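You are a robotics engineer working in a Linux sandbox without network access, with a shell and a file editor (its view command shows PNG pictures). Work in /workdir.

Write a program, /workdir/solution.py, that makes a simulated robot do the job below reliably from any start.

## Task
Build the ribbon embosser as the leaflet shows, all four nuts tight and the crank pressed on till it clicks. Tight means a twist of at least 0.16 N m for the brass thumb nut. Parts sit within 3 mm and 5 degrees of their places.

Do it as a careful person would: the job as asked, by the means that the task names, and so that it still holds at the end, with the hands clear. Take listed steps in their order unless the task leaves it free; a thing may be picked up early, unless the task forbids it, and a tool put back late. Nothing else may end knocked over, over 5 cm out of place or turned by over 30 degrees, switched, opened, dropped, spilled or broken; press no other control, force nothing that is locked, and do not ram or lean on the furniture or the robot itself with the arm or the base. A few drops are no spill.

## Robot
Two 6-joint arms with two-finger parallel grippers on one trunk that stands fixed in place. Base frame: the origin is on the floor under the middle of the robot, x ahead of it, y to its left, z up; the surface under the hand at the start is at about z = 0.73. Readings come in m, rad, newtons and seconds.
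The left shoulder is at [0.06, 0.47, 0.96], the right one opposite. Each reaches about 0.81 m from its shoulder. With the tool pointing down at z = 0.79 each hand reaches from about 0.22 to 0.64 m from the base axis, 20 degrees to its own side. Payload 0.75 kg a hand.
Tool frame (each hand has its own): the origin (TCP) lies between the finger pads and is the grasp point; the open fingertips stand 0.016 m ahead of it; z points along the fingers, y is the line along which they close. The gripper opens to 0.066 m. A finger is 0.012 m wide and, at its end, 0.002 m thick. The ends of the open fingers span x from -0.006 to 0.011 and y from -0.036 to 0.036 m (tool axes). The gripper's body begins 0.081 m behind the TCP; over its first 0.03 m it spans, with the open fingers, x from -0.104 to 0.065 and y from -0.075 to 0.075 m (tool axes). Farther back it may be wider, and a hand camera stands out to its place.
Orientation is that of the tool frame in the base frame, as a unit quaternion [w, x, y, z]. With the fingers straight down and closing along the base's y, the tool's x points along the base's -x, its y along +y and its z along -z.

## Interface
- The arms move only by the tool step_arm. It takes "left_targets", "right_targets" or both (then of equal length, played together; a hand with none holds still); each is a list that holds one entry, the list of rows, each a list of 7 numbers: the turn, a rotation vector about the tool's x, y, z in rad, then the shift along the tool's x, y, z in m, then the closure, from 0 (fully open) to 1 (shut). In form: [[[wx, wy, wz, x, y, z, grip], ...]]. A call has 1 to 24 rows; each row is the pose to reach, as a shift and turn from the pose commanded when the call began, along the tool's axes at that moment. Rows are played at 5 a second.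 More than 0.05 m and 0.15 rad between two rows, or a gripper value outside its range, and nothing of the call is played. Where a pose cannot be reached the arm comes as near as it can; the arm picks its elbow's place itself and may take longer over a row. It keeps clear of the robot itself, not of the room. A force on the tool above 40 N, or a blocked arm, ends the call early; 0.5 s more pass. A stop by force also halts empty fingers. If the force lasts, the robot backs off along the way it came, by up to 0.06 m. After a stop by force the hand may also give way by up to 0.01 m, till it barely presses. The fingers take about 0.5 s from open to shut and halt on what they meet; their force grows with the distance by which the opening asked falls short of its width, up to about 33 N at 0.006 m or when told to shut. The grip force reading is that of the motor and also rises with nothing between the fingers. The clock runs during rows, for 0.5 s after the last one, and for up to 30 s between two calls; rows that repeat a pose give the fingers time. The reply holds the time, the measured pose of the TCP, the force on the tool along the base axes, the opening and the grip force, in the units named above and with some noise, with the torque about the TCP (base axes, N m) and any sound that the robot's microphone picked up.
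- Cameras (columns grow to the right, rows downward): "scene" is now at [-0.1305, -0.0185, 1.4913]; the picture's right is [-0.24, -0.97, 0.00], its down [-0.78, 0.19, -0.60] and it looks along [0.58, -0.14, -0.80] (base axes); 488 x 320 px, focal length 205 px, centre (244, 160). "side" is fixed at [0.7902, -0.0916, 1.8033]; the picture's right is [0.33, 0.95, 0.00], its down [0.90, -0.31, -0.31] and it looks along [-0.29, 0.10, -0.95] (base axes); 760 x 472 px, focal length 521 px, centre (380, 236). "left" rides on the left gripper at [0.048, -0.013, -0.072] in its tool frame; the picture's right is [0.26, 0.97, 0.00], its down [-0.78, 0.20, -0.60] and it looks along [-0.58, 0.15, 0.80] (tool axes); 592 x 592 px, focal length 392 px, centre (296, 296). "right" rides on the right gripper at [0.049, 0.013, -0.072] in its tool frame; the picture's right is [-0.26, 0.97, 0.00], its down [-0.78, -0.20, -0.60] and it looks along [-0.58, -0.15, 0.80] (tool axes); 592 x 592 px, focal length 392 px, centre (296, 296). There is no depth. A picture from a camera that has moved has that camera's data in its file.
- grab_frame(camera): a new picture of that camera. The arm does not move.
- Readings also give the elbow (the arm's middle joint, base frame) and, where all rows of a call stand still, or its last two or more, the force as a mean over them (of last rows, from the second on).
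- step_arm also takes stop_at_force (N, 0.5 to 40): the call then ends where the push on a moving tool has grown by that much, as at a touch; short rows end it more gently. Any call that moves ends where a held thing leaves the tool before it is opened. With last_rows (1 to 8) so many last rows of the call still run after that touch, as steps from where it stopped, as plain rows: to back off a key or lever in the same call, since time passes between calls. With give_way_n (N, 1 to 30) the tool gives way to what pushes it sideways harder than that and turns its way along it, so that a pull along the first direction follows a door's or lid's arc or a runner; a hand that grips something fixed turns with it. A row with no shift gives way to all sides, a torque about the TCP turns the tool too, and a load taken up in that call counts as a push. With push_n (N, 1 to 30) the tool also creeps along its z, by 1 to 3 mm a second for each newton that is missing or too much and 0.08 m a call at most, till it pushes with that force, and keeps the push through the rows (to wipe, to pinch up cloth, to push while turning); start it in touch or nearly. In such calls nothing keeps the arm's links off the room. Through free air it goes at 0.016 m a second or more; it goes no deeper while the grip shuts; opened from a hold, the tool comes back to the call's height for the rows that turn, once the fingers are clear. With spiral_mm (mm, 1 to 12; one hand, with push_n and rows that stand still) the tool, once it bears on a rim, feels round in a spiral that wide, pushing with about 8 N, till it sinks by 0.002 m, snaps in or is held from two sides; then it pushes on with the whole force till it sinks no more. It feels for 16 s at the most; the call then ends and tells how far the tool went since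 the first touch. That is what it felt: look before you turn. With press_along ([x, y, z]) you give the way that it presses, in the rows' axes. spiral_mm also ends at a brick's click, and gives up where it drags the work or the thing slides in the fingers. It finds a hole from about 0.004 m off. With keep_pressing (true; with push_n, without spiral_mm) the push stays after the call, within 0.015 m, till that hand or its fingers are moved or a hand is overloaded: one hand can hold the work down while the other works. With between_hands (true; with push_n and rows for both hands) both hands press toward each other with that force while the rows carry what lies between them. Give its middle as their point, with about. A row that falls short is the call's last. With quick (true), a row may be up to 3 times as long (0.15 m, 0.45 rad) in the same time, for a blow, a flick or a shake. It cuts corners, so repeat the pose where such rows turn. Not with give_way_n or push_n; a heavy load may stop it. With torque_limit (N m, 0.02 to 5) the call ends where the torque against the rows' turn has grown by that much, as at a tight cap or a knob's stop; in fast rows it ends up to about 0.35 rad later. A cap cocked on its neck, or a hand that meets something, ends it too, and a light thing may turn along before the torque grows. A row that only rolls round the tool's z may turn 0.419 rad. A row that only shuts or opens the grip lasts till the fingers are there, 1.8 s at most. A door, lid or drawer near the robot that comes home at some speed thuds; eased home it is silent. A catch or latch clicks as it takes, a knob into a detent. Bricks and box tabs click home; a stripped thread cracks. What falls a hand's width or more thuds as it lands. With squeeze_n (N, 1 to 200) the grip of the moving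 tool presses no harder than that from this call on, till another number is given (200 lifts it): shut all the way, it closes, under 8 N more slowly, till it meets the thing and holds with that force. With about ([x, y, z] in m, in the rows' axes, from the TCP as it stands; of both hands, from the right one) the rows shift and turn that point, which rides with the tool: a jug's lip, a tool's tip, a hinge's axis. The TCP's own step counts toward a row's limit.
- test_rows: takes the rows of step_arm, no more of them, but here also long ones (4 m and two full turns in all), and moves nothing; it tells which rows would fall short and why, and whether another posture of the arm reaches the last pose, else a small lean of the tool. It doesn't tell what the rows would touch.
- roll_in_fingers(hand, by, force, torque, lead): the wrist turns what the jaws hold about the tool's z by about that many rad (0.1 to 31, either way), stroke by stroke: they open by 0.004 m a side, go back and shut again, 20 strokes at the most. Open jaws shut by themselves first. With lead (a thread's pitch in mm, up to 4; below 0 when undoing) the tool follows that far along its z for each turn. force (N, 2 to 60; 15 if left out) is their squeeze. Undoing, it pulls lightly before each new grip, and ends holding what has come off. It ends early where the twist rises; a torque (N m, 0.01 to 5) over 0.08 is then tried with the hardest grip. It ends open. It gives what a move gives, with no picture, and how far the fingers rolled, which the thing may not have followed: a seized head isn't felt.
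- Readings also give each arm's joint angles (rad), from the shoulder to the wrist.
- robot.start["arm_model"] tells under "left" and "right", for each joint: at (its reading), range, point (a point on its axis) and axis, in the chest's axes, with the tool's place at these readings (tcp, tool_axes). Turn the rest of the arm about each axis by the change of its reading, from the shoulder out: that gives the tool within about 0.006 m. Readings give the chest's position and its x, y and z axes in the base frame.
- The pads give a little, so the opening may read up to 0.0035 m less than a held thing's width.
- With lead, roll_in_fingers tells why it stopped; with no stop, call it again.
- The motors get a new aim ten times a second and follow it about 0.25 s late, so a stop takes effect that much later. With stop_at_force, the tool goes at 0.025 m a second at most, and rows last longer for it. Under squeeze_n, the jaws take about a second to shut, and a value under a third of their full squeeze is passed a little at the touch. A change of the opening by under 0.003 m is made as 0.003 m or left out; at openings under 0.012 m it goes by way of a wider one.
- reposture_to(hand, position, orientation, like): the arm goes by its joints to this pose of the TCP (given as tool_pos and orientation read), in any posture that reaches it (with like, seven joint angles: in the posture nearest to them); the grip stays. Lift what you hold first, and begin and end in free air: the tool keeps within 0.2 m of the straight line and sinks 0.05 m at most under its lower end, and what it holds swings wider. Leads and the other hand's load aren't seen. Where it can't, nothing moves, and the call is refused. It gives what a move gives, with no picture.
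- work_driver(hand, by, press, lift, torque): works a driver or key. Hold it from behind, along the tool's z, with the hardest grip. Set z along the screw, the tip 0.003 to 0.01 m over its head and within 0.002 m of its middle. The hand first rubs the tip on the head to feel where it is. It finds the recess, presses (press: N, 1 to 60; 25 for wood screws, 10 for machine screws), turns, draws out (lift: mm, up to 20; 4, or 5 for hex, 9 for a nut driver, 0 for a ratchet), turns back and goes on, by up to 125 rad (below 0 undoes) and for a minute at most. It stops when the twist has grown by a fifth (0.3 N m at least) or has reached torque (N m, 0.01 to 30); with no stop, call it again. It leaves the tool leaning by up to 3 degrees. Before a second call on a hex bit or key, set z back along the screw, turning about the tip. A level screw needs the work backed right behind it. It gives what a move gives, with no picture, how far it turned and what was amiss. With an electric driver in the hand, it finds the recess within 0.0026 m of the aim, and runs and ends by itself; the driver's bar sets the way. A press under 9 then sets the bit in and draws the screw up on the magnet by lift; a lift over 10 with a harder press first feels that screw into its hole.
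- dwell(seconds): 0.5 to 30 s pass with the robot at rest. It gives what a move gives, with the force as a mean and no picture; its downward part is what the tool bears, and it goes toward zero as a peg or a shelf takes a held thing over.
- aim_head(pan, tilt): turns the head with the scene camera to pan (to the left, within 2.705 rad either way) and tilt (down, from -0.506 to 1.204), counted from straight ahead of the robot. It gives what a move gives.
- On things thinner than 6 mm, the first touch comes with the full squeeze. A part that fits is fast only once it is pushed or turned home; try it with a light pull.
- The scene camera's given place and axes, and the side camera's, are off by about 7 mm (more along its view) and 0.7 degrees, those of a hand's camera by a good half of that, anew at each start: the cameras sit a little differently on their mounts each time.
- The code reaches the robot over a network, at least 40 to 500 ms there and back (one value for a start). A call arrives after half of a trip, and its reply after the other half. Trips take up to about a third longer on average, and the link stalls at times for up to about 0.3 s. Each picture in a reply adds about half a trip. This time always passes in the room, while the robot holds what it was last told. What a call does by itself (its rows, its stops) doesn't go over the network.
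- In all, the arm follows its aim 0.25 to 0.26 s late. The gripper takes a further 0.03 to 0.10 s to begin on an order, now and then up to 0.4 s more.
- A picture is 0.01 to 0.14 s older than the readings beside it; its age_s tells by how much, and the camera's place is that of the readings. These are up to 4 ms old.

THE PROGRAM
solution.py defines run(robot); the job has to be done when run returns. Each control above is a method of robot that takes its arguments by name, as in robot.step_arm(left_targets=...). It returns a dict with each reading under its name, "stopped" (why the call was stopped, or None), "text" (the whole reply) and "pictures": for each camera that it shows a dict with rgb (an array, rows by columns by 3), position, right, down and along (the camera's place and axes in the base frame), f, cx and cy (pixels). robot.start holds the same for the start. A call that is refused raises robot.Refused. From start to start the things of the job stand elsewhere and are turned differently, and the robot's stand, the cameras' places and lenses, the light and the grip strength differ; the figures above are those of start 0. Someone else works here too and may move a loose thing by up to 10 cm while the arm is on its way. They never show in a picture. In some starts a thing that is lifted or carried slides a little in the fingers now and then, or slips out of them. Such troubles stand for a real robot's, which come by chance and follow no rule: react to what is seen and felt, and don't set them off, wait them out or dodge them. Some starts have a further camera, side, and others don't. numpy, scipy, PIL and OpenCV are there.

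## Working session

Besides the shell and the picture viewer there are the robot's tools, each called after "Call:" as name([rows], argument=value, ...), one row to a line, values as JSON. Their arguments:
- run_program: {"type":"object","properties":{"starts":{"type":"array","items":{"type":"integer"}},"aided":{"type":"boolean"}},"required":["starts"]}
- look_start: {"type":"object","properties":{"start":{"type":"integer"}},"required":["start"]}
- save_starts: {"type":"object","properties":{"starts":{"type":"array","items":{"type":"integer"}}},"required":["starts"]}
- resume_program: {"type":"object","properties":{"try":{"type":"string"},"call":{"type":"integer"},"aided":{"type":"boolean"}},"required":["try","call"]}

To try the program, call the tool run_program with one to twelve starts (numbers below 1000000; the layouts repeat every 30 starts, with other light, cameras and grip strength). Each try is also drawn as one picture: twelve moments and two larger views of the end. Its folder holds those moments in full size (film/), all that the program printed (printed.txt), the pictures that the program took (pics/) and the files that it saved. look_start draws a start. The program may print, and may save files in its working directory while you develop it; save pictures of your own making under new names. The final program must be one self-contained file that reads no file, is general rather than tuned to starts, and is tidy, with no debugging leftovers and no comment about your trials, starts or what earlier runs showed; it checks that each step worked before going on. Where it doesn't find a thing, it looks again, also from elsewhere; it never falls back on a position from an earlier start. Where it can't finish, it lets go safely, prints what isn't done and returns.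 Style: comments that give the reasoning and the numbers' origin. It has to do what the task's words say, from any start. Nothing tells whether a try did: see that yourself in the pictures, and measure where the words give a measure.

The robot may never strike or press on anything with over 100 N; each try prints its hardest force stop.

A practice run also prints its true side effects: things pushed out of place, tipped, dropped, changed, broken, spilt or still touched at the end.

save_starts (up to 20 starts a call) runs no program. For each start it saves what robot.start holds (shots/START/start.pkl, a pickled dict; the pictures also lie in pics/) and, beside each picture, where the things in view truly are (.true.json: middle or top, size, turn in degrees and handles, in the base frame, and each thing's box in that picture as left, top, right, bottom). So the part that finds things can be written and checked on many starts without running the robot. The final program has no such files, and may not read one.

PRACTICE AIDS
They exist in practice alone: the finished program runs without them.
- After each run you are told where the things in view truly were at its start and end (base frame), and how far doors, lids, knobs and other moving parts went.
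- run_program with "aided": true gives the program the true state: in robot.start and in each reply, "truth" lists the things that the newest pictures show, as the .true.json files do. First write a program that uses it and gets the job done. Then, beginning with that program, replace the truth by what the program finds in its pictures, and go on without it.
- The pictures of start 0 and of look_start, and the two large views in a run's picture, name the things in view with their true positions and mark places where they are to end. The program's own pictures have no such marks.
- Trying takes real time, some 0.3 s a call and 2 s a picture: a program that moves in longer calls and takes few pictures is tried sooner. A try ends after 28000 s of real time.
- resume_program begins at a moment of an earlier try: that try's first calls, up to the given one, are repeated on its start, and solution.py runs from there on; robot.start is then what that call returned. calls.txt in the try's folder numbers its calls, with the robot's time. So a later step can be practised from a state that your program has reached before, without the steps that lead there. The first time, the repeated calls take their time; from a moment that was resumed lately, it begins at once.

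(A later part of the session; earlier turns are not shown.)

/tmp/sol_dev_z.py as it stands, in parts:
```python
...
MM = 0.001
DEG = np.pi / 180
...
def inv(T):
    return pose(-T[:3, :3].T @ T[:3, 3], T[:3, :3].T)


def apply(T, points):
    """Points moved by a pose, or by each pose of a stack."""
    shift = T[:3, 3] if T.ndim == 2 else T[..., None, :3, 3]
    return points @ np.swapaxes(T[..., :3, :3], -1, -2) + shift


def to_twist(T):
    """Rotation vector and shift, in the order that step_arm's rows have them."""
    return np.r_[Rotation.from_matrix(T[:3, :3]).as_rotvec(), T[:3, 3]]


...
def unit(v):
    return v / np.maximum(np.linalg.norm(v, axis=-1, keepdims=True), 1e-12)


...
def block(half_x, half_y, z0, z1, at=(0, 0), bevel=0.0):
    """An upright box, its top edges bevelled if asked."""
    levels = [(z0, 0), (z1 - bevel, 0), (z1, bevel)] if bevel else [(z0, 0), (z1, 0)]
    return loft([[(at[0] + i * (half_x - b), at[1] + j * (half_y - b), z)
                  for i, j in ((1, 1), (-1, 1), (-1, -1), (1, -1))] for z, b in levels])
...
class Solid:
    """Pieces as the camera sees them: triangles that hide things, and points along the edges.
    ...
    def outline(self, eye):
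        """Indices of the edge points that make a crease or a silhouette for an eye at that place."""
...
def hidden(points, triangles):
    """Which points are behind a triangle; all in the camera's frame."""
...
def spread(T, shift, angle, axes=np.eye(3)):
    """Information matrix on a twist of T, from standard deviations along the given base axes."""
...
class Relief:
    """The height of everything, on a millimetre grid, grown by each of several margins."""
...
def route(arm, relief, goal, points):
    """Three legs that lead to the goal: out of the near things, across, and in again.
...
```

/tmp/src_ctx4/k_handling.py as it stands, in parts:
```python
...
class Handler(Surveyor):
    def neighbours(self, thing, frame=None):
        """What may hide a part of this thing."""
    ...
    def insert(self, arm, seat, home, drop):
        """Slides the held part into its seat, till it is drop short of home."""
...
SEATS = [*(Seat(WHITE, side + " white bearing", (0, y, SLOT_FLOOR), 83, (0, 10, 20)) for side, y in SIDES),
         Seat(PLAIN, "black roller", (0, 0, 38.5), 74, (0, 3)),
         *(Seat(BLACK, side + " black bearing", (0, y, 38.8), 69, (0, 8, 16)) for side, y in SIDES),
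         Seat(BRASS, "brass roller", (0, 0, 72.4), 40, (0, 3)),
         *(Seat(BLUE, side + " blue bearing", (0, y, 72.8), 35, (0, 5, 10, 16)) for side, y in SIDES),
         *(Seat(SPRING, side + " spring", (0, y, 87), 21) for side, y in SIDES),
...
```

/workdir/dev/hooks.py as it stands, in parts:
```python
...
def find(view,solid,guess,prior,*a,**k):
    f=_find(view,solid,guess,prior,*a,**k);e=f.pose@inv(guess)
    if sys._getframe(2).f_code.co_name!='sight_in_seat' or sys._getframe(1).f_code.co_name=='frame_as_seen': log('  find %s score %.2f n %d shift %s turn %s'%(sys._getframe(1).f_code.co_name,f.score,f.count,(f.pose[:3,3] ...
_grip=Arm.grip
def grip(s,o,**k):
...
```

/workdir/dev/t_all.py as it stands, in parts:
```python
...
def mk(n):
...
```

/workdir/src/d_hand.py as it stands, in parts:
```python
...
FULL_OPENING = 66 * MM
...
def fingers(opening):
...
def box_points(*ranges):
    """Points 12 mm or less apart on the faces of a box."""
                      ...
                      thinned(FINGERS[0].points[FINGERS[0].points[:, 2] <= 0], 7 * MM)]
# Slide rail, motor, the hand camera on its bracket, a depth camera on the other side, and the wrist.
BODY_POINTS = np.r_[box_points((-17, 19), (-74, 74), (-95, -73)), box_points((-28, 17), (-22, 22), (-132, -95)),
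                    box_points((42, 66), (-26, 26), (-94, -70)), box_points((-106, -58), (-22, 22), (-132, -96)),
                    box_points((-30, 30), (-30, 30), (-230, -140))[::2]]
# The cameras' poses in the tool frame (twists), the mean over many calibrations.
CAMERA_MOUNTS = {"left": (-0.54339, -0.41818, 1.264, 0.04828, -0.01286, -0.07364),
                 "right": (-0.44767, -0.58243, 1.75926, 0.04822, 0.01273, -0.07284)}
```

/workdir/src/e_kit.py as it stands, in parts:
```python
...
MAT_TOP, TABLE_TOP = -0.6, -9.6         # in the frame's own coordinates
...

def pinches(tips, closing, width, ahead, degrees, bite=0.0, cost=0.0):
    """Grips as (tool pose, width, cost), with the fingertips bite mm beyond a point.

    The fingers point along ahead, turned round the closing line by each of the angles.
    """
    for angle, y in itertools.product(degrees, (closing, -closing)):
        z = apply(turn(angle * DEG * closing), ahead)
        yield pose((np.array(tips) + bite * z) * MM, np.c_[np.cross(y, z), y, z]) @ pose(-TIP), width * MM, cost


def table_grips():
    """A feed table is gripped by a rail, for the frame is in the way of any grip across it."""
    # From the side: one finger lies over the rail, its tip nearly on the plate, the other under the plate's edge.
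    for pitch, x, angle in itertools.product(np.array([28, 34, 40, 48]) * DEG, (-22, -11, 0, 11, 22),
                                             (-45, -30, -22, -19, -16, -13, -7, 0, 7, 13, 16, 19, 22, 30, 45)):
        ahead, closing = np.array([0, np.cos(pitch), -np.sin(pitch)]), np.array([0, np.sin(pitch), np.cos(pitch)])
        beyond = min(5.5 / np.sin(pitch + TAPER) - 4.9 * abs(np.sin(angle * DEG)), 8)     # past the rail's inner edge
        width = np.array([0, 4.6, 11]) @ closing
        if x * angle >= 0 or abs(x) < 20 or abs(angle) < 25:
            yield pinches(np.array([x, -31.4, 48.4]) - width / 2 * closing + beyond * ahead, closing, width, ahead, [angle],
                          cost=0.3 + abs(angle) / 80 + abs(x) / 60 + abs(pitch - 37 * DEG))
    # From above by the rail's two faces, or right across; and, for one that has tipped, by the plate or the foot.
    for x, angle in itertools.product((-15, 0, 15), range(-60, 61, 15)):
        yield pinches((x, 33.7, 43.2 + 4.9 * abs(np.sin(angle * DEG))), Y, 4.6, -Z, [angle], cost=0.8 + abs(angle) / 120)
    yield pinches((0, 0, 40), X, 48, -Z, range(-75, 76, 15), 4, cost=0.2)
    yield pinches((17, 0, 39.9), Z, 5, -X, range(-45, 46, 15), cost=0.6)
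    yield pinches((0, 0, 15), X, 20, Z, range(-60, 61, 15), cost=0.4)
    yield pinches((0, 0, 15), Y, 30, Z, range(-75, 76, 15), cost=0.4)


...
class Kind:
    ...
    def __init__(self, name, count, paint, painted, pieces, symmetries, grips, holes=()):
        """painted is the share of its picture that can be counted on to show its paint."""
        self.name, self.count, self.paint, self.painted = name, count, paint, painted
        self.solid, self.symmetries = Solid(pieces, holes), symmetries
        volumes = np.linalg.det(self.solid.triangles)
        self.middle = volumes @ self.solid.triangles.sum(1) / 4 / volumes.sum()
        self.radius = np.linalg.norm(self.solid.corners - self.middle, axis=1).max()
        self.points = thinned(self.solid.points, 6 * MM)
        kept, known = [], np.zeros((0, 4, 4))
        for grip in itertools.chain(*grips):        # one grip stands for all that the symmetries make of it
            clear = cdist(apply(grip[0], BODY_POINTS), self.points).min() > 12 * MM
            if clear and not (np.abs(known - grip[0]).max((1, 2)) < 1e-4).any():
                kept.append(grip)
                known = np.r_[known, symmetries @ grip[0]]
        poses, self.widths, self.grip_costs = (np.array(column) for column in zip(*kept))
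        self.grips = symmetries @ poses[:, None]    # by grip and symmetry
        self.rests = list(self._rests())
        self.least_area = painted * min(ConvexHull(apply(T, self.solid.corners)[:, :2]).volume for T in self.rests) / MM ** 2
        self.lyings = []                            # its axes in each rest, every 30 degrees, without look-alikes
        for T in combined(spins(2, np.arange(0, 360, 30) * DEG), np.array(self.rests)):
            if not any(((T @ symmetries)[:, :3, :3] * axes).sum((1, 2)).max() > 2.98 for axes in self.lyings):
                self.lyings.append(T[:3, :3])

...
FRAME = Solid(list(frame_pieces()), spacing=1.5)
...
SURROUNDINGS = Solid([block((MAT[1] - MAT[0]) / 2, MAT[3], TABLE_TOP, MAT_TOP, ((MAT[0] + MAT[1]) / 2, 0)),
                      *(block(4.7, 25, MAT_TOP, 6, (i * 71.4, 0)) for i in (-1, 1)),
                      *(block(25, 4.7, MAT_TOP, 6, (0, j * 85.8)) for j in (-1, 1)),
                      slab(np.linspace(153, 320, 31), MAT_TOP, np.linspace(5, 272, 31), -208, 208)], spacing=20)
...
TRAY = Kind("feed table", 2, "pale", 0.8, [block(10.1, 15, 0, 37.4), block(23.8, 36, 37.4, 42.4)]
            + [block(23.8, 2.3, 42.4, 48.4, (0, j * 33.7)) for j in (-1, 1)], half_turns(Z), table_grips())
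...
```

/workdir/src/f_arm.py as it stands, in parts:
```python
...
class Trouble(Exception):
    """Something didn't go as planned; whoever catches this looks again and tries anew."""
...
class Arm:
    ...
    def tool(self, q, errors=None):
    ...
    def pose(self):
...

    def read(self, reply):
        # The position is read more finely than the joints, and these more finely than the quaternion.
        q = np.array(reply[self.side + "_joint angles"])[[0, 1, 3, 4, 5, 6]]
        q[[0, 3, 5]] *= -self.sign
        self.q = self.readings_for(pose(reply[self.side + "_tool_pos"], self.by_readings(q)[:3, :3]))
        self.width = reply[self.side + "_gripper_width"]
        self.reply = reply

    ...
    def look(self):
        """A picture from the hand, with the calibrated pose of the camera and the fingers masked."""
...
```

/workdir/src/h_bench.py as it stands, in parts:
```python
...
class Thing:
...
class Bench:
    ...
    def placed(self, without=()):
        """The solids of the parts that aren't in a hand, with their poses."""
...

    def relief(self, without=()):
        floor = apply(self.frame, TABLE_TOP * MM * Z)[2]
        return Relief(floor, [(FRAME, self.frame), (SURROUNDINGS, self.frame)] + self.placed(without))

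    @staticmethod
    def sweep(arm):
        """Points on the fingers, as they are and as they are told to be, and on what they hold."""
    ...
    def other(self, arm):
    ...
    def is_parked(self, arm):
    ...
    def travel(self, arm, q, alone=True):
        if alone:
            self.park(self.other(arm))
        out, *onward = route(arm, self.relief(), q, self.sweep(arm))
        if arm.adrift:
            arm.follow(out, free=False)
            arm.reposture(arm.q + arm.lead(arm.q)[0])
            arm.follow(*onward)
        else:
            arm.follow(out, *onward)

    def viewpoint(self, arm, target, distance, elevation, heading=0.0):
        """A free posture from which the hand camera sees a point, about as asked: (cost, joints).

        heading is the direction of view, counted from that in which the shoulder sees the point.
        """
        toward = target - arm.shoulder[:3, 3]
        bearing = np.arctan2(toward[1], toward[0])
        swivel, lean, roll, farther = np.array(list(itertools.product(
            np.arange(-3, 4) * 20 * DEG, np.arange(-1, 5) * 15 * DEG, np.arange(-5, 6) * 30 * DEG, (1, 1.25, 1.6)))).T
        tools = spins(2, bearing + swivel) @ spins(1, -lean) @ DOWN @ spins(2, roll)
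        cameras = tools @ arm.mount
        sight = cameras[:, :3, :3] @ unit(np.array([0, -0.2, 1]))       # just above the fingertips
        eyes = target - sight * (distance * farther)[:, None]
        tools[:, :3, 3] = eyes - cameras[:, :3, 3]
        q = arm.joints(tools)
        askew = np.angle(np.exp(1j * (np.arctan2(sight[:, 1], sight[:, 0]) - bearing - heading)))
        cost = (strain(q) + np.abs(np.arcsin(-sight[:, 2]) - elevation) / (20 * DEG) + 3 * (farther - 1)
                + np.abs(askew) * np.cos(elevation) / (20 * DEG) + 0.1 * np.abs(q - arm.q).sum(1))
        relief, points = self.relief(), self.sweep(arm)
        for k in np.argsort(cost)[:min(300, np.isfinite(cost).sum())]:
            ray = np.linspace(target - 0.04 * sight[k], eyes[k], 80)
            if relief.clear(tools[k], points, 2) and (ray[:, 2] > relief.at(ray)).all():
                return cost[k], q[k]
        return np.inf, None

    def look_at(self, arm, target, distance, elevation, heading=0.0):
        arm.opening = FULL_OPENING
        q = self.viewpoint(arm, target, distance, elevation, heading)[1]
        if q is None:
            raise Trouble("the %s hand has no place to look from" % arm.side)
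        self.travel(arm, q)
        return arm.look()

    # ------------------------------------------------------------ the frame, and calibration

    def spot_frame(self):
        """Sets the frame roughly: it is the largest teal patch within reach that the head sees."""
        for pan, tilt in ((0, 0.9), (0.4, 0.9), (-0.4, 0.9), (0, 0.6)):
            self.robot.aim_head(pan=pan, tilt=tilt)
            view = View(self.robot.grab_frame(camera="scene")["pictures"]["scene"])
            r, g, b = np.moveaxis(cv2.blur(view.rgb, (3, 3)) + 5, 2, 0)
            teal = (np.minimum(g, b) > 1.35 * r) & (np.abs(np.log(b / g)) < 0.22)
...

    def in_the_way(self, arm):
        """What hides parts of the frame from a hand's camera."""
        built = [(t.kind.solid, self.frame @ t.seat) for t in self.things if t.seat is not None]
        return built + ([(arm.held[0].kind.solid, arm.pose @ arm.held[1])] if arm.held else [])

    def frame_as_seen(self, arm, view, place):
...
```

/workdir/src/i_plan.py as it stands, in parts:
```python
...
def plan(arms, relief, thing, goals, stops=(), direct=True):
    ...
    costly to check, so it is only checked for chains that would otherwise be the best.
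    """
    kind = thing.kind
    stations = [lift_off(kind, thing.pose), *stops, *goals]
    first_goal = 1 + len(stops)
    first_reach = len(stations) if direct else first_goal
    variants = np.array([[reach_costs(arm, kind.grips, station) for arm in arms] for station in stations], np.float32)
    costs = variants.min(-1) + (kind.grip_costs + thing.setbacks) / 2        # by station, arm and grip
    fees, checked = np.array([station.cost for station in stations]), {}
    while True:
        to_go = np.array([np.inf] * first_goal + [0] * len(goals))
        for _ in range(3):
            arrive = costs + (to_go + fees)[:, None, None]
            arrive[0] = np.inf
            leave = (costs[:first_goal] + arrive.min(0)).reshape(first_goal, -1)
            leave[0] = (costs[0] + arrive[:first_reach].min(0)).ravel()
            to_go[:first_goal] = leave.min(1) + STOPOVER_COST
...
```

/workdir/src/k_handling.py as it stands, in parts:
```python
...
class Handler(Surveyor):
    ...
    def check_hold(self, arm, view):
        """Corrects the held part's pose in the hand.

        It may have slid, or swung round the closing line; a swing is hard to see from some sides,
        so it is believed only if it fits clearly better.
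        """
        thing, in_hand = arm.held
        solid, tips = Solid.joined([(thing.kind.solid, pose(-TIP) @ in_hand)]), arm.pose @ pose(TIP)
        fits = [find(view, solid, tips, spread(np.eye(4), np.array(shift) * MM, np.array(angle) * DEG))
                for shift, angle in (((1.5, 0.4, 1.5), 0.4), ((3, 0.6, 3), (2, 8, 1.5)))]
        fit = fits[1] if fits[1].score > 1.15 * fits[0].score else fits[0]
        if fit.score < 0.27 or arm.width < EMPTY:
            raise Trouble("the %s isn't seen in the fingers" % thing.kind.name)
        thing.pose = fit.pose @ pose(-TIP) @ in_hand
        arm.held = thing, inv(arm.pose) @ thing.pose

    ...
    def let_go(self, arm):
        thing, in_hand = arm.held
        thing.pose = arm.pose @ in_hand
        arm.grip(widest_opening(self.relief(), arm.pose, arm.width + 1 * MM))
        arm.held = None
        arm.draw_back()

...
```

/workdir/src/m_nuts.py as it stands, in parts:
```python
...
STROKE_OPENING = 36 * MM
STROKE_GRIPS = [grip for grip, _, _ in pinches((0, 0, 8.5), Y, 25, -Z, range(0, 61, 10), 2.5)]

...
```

View /tmp/a.png

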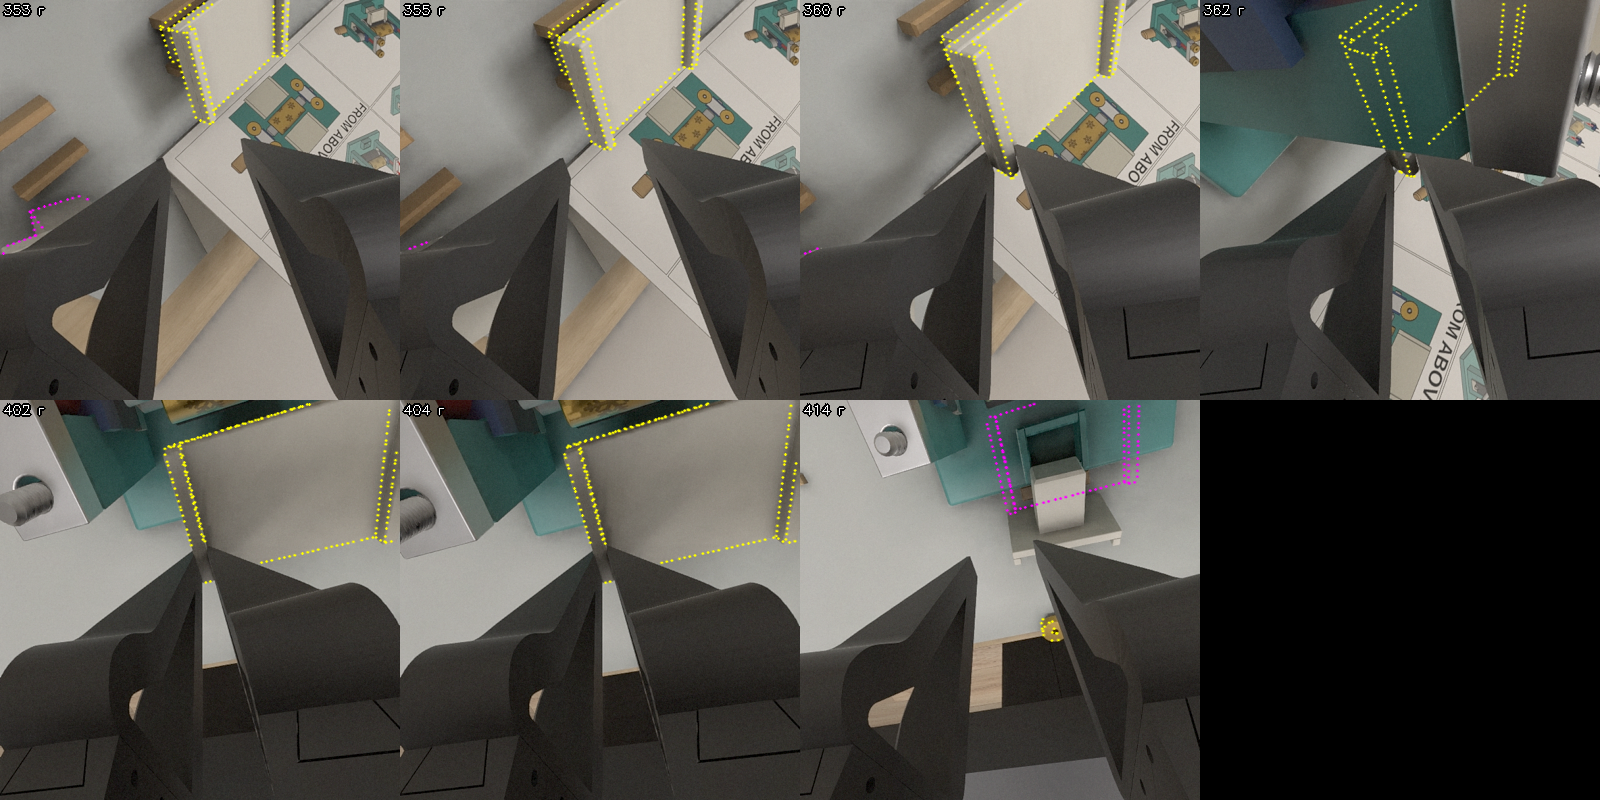

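```bash
cd /workdir; export OMP_NUM_THREADS=1; python3 - <<'E'
def sub(f,a,b,n=1):
    s=open(f).read(); assert a in s,(f,a); open(f,'w').write(s.replace(a,b,n))
sub('dev/hooks.py',"to_twist(e)[:3]/DEG));return f","to_twist(e)[:3]/DEG))\n    return f")
f='src/e_kit.py'
sub(f,'''bite=0.0, cost=0.0):
    """Grips as (tool pose, width, cost), with the fingertips bite mm beyond a point.

    The fingers point along ahead, turned round the closing line by each of the angles.
''','''bite=0.0, cost=0.0, firm=True):
    """Grips as (tool pose, width, cost, firm), with the fingertips bite mm beyond a point.

    The fingers point along ahead, turned round the closing line by each of the angles. A grip that
    isn't firm will do to move a part, but not to seat it.
''')
sub(f,"width * MM, cost\n","width * MM, cost, firm\n")
sub(f,"[angle], cost=0.8 + abs(angle) / 120)","[angle], cost=0.8 + abs(angle) / 120, firm=False)")
sub(f,"range(-75, 76, 15), 4, cost=0.2)","range(-75, 76, 15), 4, cost=0.2, firm=False)")
sub(f,"range(-45, 46, 15), cost=0.6)","range(-45, 46, 15), cost=0.6, firm=False)")
sub(f,"poses, self.widths, self.grip_costs = (","poses, self.widths, self.grip_costs, self.firm = (")
sub('src/m_nuts.py',"[grip for grip, _, _ in pinches","[grip for grip, *_ in pinches")
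f='src/i_plan.py'
sub(f,"    fees, checked =","    costs[first_goal:, :, ~kind.firm] = np.inf\n    fees, checked =")
f='src/d_hand.py'
s=open(f).read()
a=s.index('# Slide rail');b=s.index("# The cameras' poses")
s=s[:a]+'''# Slide rail, motor, the hand camera on its bracket, a depth camera on the other side, and the wrist.
BODY_POINTS = np.r_[box_points((-17, 19), (-74, 74), (-95, -73)), box_points((-28, 17), (-22, 22), (-132, -95)),
                    box_points((42, 66), (-26, 26), (-94, -70)), box_points((-106, -58), (-22, 22), (-132, -96)),
                    box_points((-30, 30), (-30, 30), (-230, -140))[::2]]
BODY = Solid([block(86, 74, -132, -70, (-20, 0)), block(40, 40, -240, -132)], spacing=20)      # as the other hand shuns it
'''+s[b:]
open(f,'w').write(s)
f='src/h_bench.py'
sub(f,'''    def relief(self, without=()):
        floor = apply(self.frame, TABLE_TOP * MM * Z)[2]
        return Relief(floor, [(FRAME, self.frame), (SURROUNDINGS, self.frame)] + self.placed(without))
''','''    def relief(self, without=(), moving=None):
        """The obstacles, less some things; for an arm that is to move, the other hand is among them."""
        solids = [(FRAME, self.frame), (SURROUNDINGS, self.frame)] + self.placed(without)
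        if moving and not self.is_parked(self.other(moving)):
            solids += self.other(moving).solids()
        return Relief(apply(self.frame, TABLE_TOP * MM * Z)[2], solids)
''')
sub(f,"route(arm, self.relief(), q, self.sweep(arm))","route(arm, self.relief(moving=None if alone else arm), q, self.sweep(arm))")
sub(f,"def viewpoint(self, arm, target, distance, elevation, heading=0.0):","def viewpoint(self, arm, target, distance, elevation, heading, relief):")
sub(f,"        relief, points = self.relief(), self.sweep(arm)\n","        points = self.sweep(arm)\n")
sub(f,'''about as asked: (cost, joints).''','''about as asked.''')
sub(f,'''                return cost[k], q[k]
        return np.inf, None
''','''                return q[k]
        raise Trouble("the %s hand has no place to look from" % arm.side)
''')
s=open(f).read()
a=s.index('    def look_at(');b=s.index("    # ------------------------------------------------------------ the frame")
s=s[:a]+'''    def look_at(self, arm, target, distance, elevation, heading=0.0, alone=True):
        arm.opening = FULL_OPENING
        self.travel(arm, self.viewpoint(arm, target, distance, elevation, heading, self.relief(moving=None if alone else arm)), alone)
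        return arm.look()

'''+s[b:]
s=s.replace('''    def in_the_way(self, arm):
        """What hides parts of the frame from a hand's camera."""
        built = [(t.kind.solid, self.frame @ t.seat) for t in self.things if t.seat is not None]
        return built + ([(arm.held[0].kind.solid, arm.pose @ arm.held[1])] if arm.held else [])
''','''    def in_the_way(self, arm):
        """What hides parts of the frame from a hand's camera."""
        built = [(t.kind.solid, self.frame @ t.seat) for t in self.things if t.seat is not None]
        return built + arm.solids()[2:] + ([] if self.is_parked(self.other(arm)) else self.other(arm).solids()[1:])
''')
open(f,'w').write(s)
sub('src/f_arm.py','''    def read(self, reply):''','''    def solids(self):
        """The hand's body, its fingers, and what they hold, with their poses."""
        T = self.pose
        return [(BODY, T), (fingers(self.width), T)] + ([(self.held[0].kind.solid, T @ self.held[1])] if self.held else [])

    def read(self, reply):''')
f='src/k_handling.py'
sub(f,'''        fits = [find(view, solid, tips, spread(np.eye(4), np.array(shift) * MM, np.array(angle) * DEG))
''','''        thing.pose = arm.pose @ in_hand
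        fits = [find(view, solid, tips, spread(np.eye(4), np.array(shift) * MM, np.array(angle) * DEG), self.neighbours(thing))
''')
E
cat > /tmp/t1.py <<'E'
import sys;sys.path.insert(0,'/workdir/dev')
from t_all import *
b=mk(137)
b.things=[Thing(s.kind,None) for s in SEATS[:16]]
for t,s in zip(b.things,SEATS): t.seat=s.pose
T=[]
for x,y in itertools.product((.457,.507,.557),(-.15,-.1,-.05,0,.05)):
    b.frame=pose([x,y,.7396]);rel=b.relief();out=[]
    for sx,a in itertools.product((1,-1),b.arms):
        target=apply(b.frame,np.array([sx*46,0,40])*MM);tw=target-a.shoulder[:3,3]
        try: q=b.viewpoint(a,target,.17,35*DEG,-a.sign*np.pi/2-np.arctan2(tw[1],tw[0]),rel)
        except Trouble: out.append('none');continue
        C=a.tool(q)@a.mount;d=target-C[:3,3]
        P=apply(b.frame@pose(np.array([sx*46,0,24])*MM),TRAY.solid.points[TRAY.solid.outline(apply(inv(b.frame@pose(np.array([sx*46,0,24])*MM)),C[:3,3]))]);p=apply(inv(C),P)
        tri=np.concatenate([apply(inv(C)@U,s.triangles) for s,U in [(FRAME,b.frame),(fingers(.066),a.tool(q))]+b.placed()])
        out.append('%s%+d d%.0f el%.0f az%.0f vis%.2f'%(a.side[0],sx,np.linalg.norm(d)*1e3,np.arcsin(-unit(d)[2])/DEG,np.arctan2(d[1],d[0])/DEG,1-hidden(p,tri).mean()))
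    print(x,y,' | '.join(out))
E
python3 /tmp/t1.py
```

```text
0.457 -0.15 l+1 d213 el35 az-82 vis0.54 | r+1 d212 el35 az88 vis0.80 | l-1 d170 el34 az-70 vis1.00 | r-1 d212 el33 az92 vis0.80
0.457 -0.1 l+1 d213 el35 az-84 vis0.77 | r+1 d213 el35 az92 vis0.90 | l-1 d212 el34 az-89 vis0.88 | r-1 d170 el53 az96 vis0.68
0.457 -0.05 l+1 d213 el35 az-82 vis0.47 | r+1 d212 el35 az91 vis0.88 | l-1 d213 el34 az-86 vis0.92 | r-1 d212 el34 az80 vis0.97
0.457 0 l+1 d213 el35 az-95 vis0.93 | r+1 d212 el35 az95 vis0.93 | l-1 d212 el34 az-83 vis0.94 | r-1 d212 el34 az83 vis0.94
0.457 0.05 l+1 d212 el35 az-91 vis0.88 | r+1 d213 el35 az82 vis0.48 | l-1 d212 el34 az-80 vis0.97 | r-1 d170 el58 az87 vis0.97
0.507 -0.15 l+1 d213 el25 az-91 vis0.87 | r+1 d212 el35 az85 vis0.79 | l-1 d170 el34 az-67 vis1.00 | r-1 d213 el33 az88 vis0.89
0.507 -0.1 l+1 d212 el34 az-99 vis0.96 | r+1 d212 el35 az89 vis0.82 | l-1 d212 el34 az-85 vis0.94 | r-1 d212 el33 az92 vis0.80
0.507 -0.05 l+1 d212 el39 az-90 vis0.80 | r+1 d212 el35 az88 vis0.81 | l-1 d213 el34 az-83 vis0.95 | r-1 d170 el53 az96 vis0.69
0.507 0 l+1 d213 el35 az-92 vis0.89 | r+1 d213 el35 az91 vis0.88 | l-1 d213 el34 az-80 vis0.97 | r-1 d212 el34 az80 vis0.97
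0.507 0.05 l+1 d213 el35 az-88 vis0.81 | r+1 d213 el39 az90 vis0.80 | l-1 d170 el53 az-96 vis0.69 | r-1 d213 el34 az82 vis0.95
0.557 -0.15 l+1 d213 el11 az-87 vis0.80 | r+1 d212 el35 az83 vis0.56 | l-1 d170 el34 az-64 vis1.00 | r-1 d212 el33 az85 vis0.94
0.557 -0.1 l+1 d213 el25 az-86 vis0.80 | r+1 d213 el35 az87 vis0.80 | l-1 d170 el34 az-62 vis1.00 | r-1 d212 el33 az89 vis0.87
0.557 -0.05 l+1 d212 el25 az-83 vis0.63 | r+1 d213 el35 az86 vis0.79 | l-1 d213 el34 az-79 vis0.97 | r-1 d213 el33 az93 vis0.79
0.557 0 l+1 d213 el39 az-84 vis0.70 | r+1 d213 el39 az84 vis0.69 | l-1 d170 el53 az-96 vis0.69 | r-1 d170 el53 az96 vis0.70
0.557 0.05 l+1 d212 el35 az-86 vis0.79 | r+1 d212 el21 az90 vis0.82 | l-1 d212 el33 az-93 vis0.79 | r-1 d212 el34 az79 vis0.97
```

```bash
cd /workdir; ls; wc -l src/*.py dev/*.py; cat dev/build.sh
```

```text
__pycache__
dev
pics
runs
shots
solution.py
src
start0
    85 src/a_base.py
   146 src/b_solid.py
   216 src/c_view.py
    61 src/d_hand.py
   177 src/e_kit.py
   205 src/f_arm.py
    62 src/g_room.py
   229 src/h_bench.py
   144 src/i_plan.py
   275 src/j_survey.py
   125 src/k_handling.py
   122 src/l_seats.py
    73 src/m_nuts.py
    20 src/n_crank.py
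    23 src/z_run.py
    21 dev/hand.py
    85 dev/hooks.py
    66 dev/lib0.py
    12 dev/mont.py
    12 dev/plot.py
   119 dev/shapes.py
    11 dev/smoke.py
    21 dev/stiff.py
    21 dev/sv.py
    24 dev/t_all.py
    22 dev/t_col.py
    27 dev/t_cov.py
    13 dev/t_d2.py
    10 dev/t_dbg.py
    38 dev/t_det.py
    21 dev/t_far.py
    27 dev/t_far2.py
    27 dev/t_far3.py
    19 dev/t_miss.py
    14 dev/t_ov.py
    47 dev/t_plan.py
    23 dev/t_plan2.py
    21 dev/t_sur.py
    24 dev/tail_a.py
    19 dev/tail_b.py
    13 dev/tail_c.py
    29 dev/tail_x.py
    61 dev/util.py
    11 dev/v1.py
     9 dev/v2.py
     7 dev/v3.py
    11 dev/v4.py
     7 dev/v5.py
  2855 total
#!/bin/sh
# dev/build.sh [tail] -> solution.py
cd /workdir; cat src/*.py "$@" > solution.py; python3 -m py_compile solution.py && echo built $(wc -l < solution.py) lines
```

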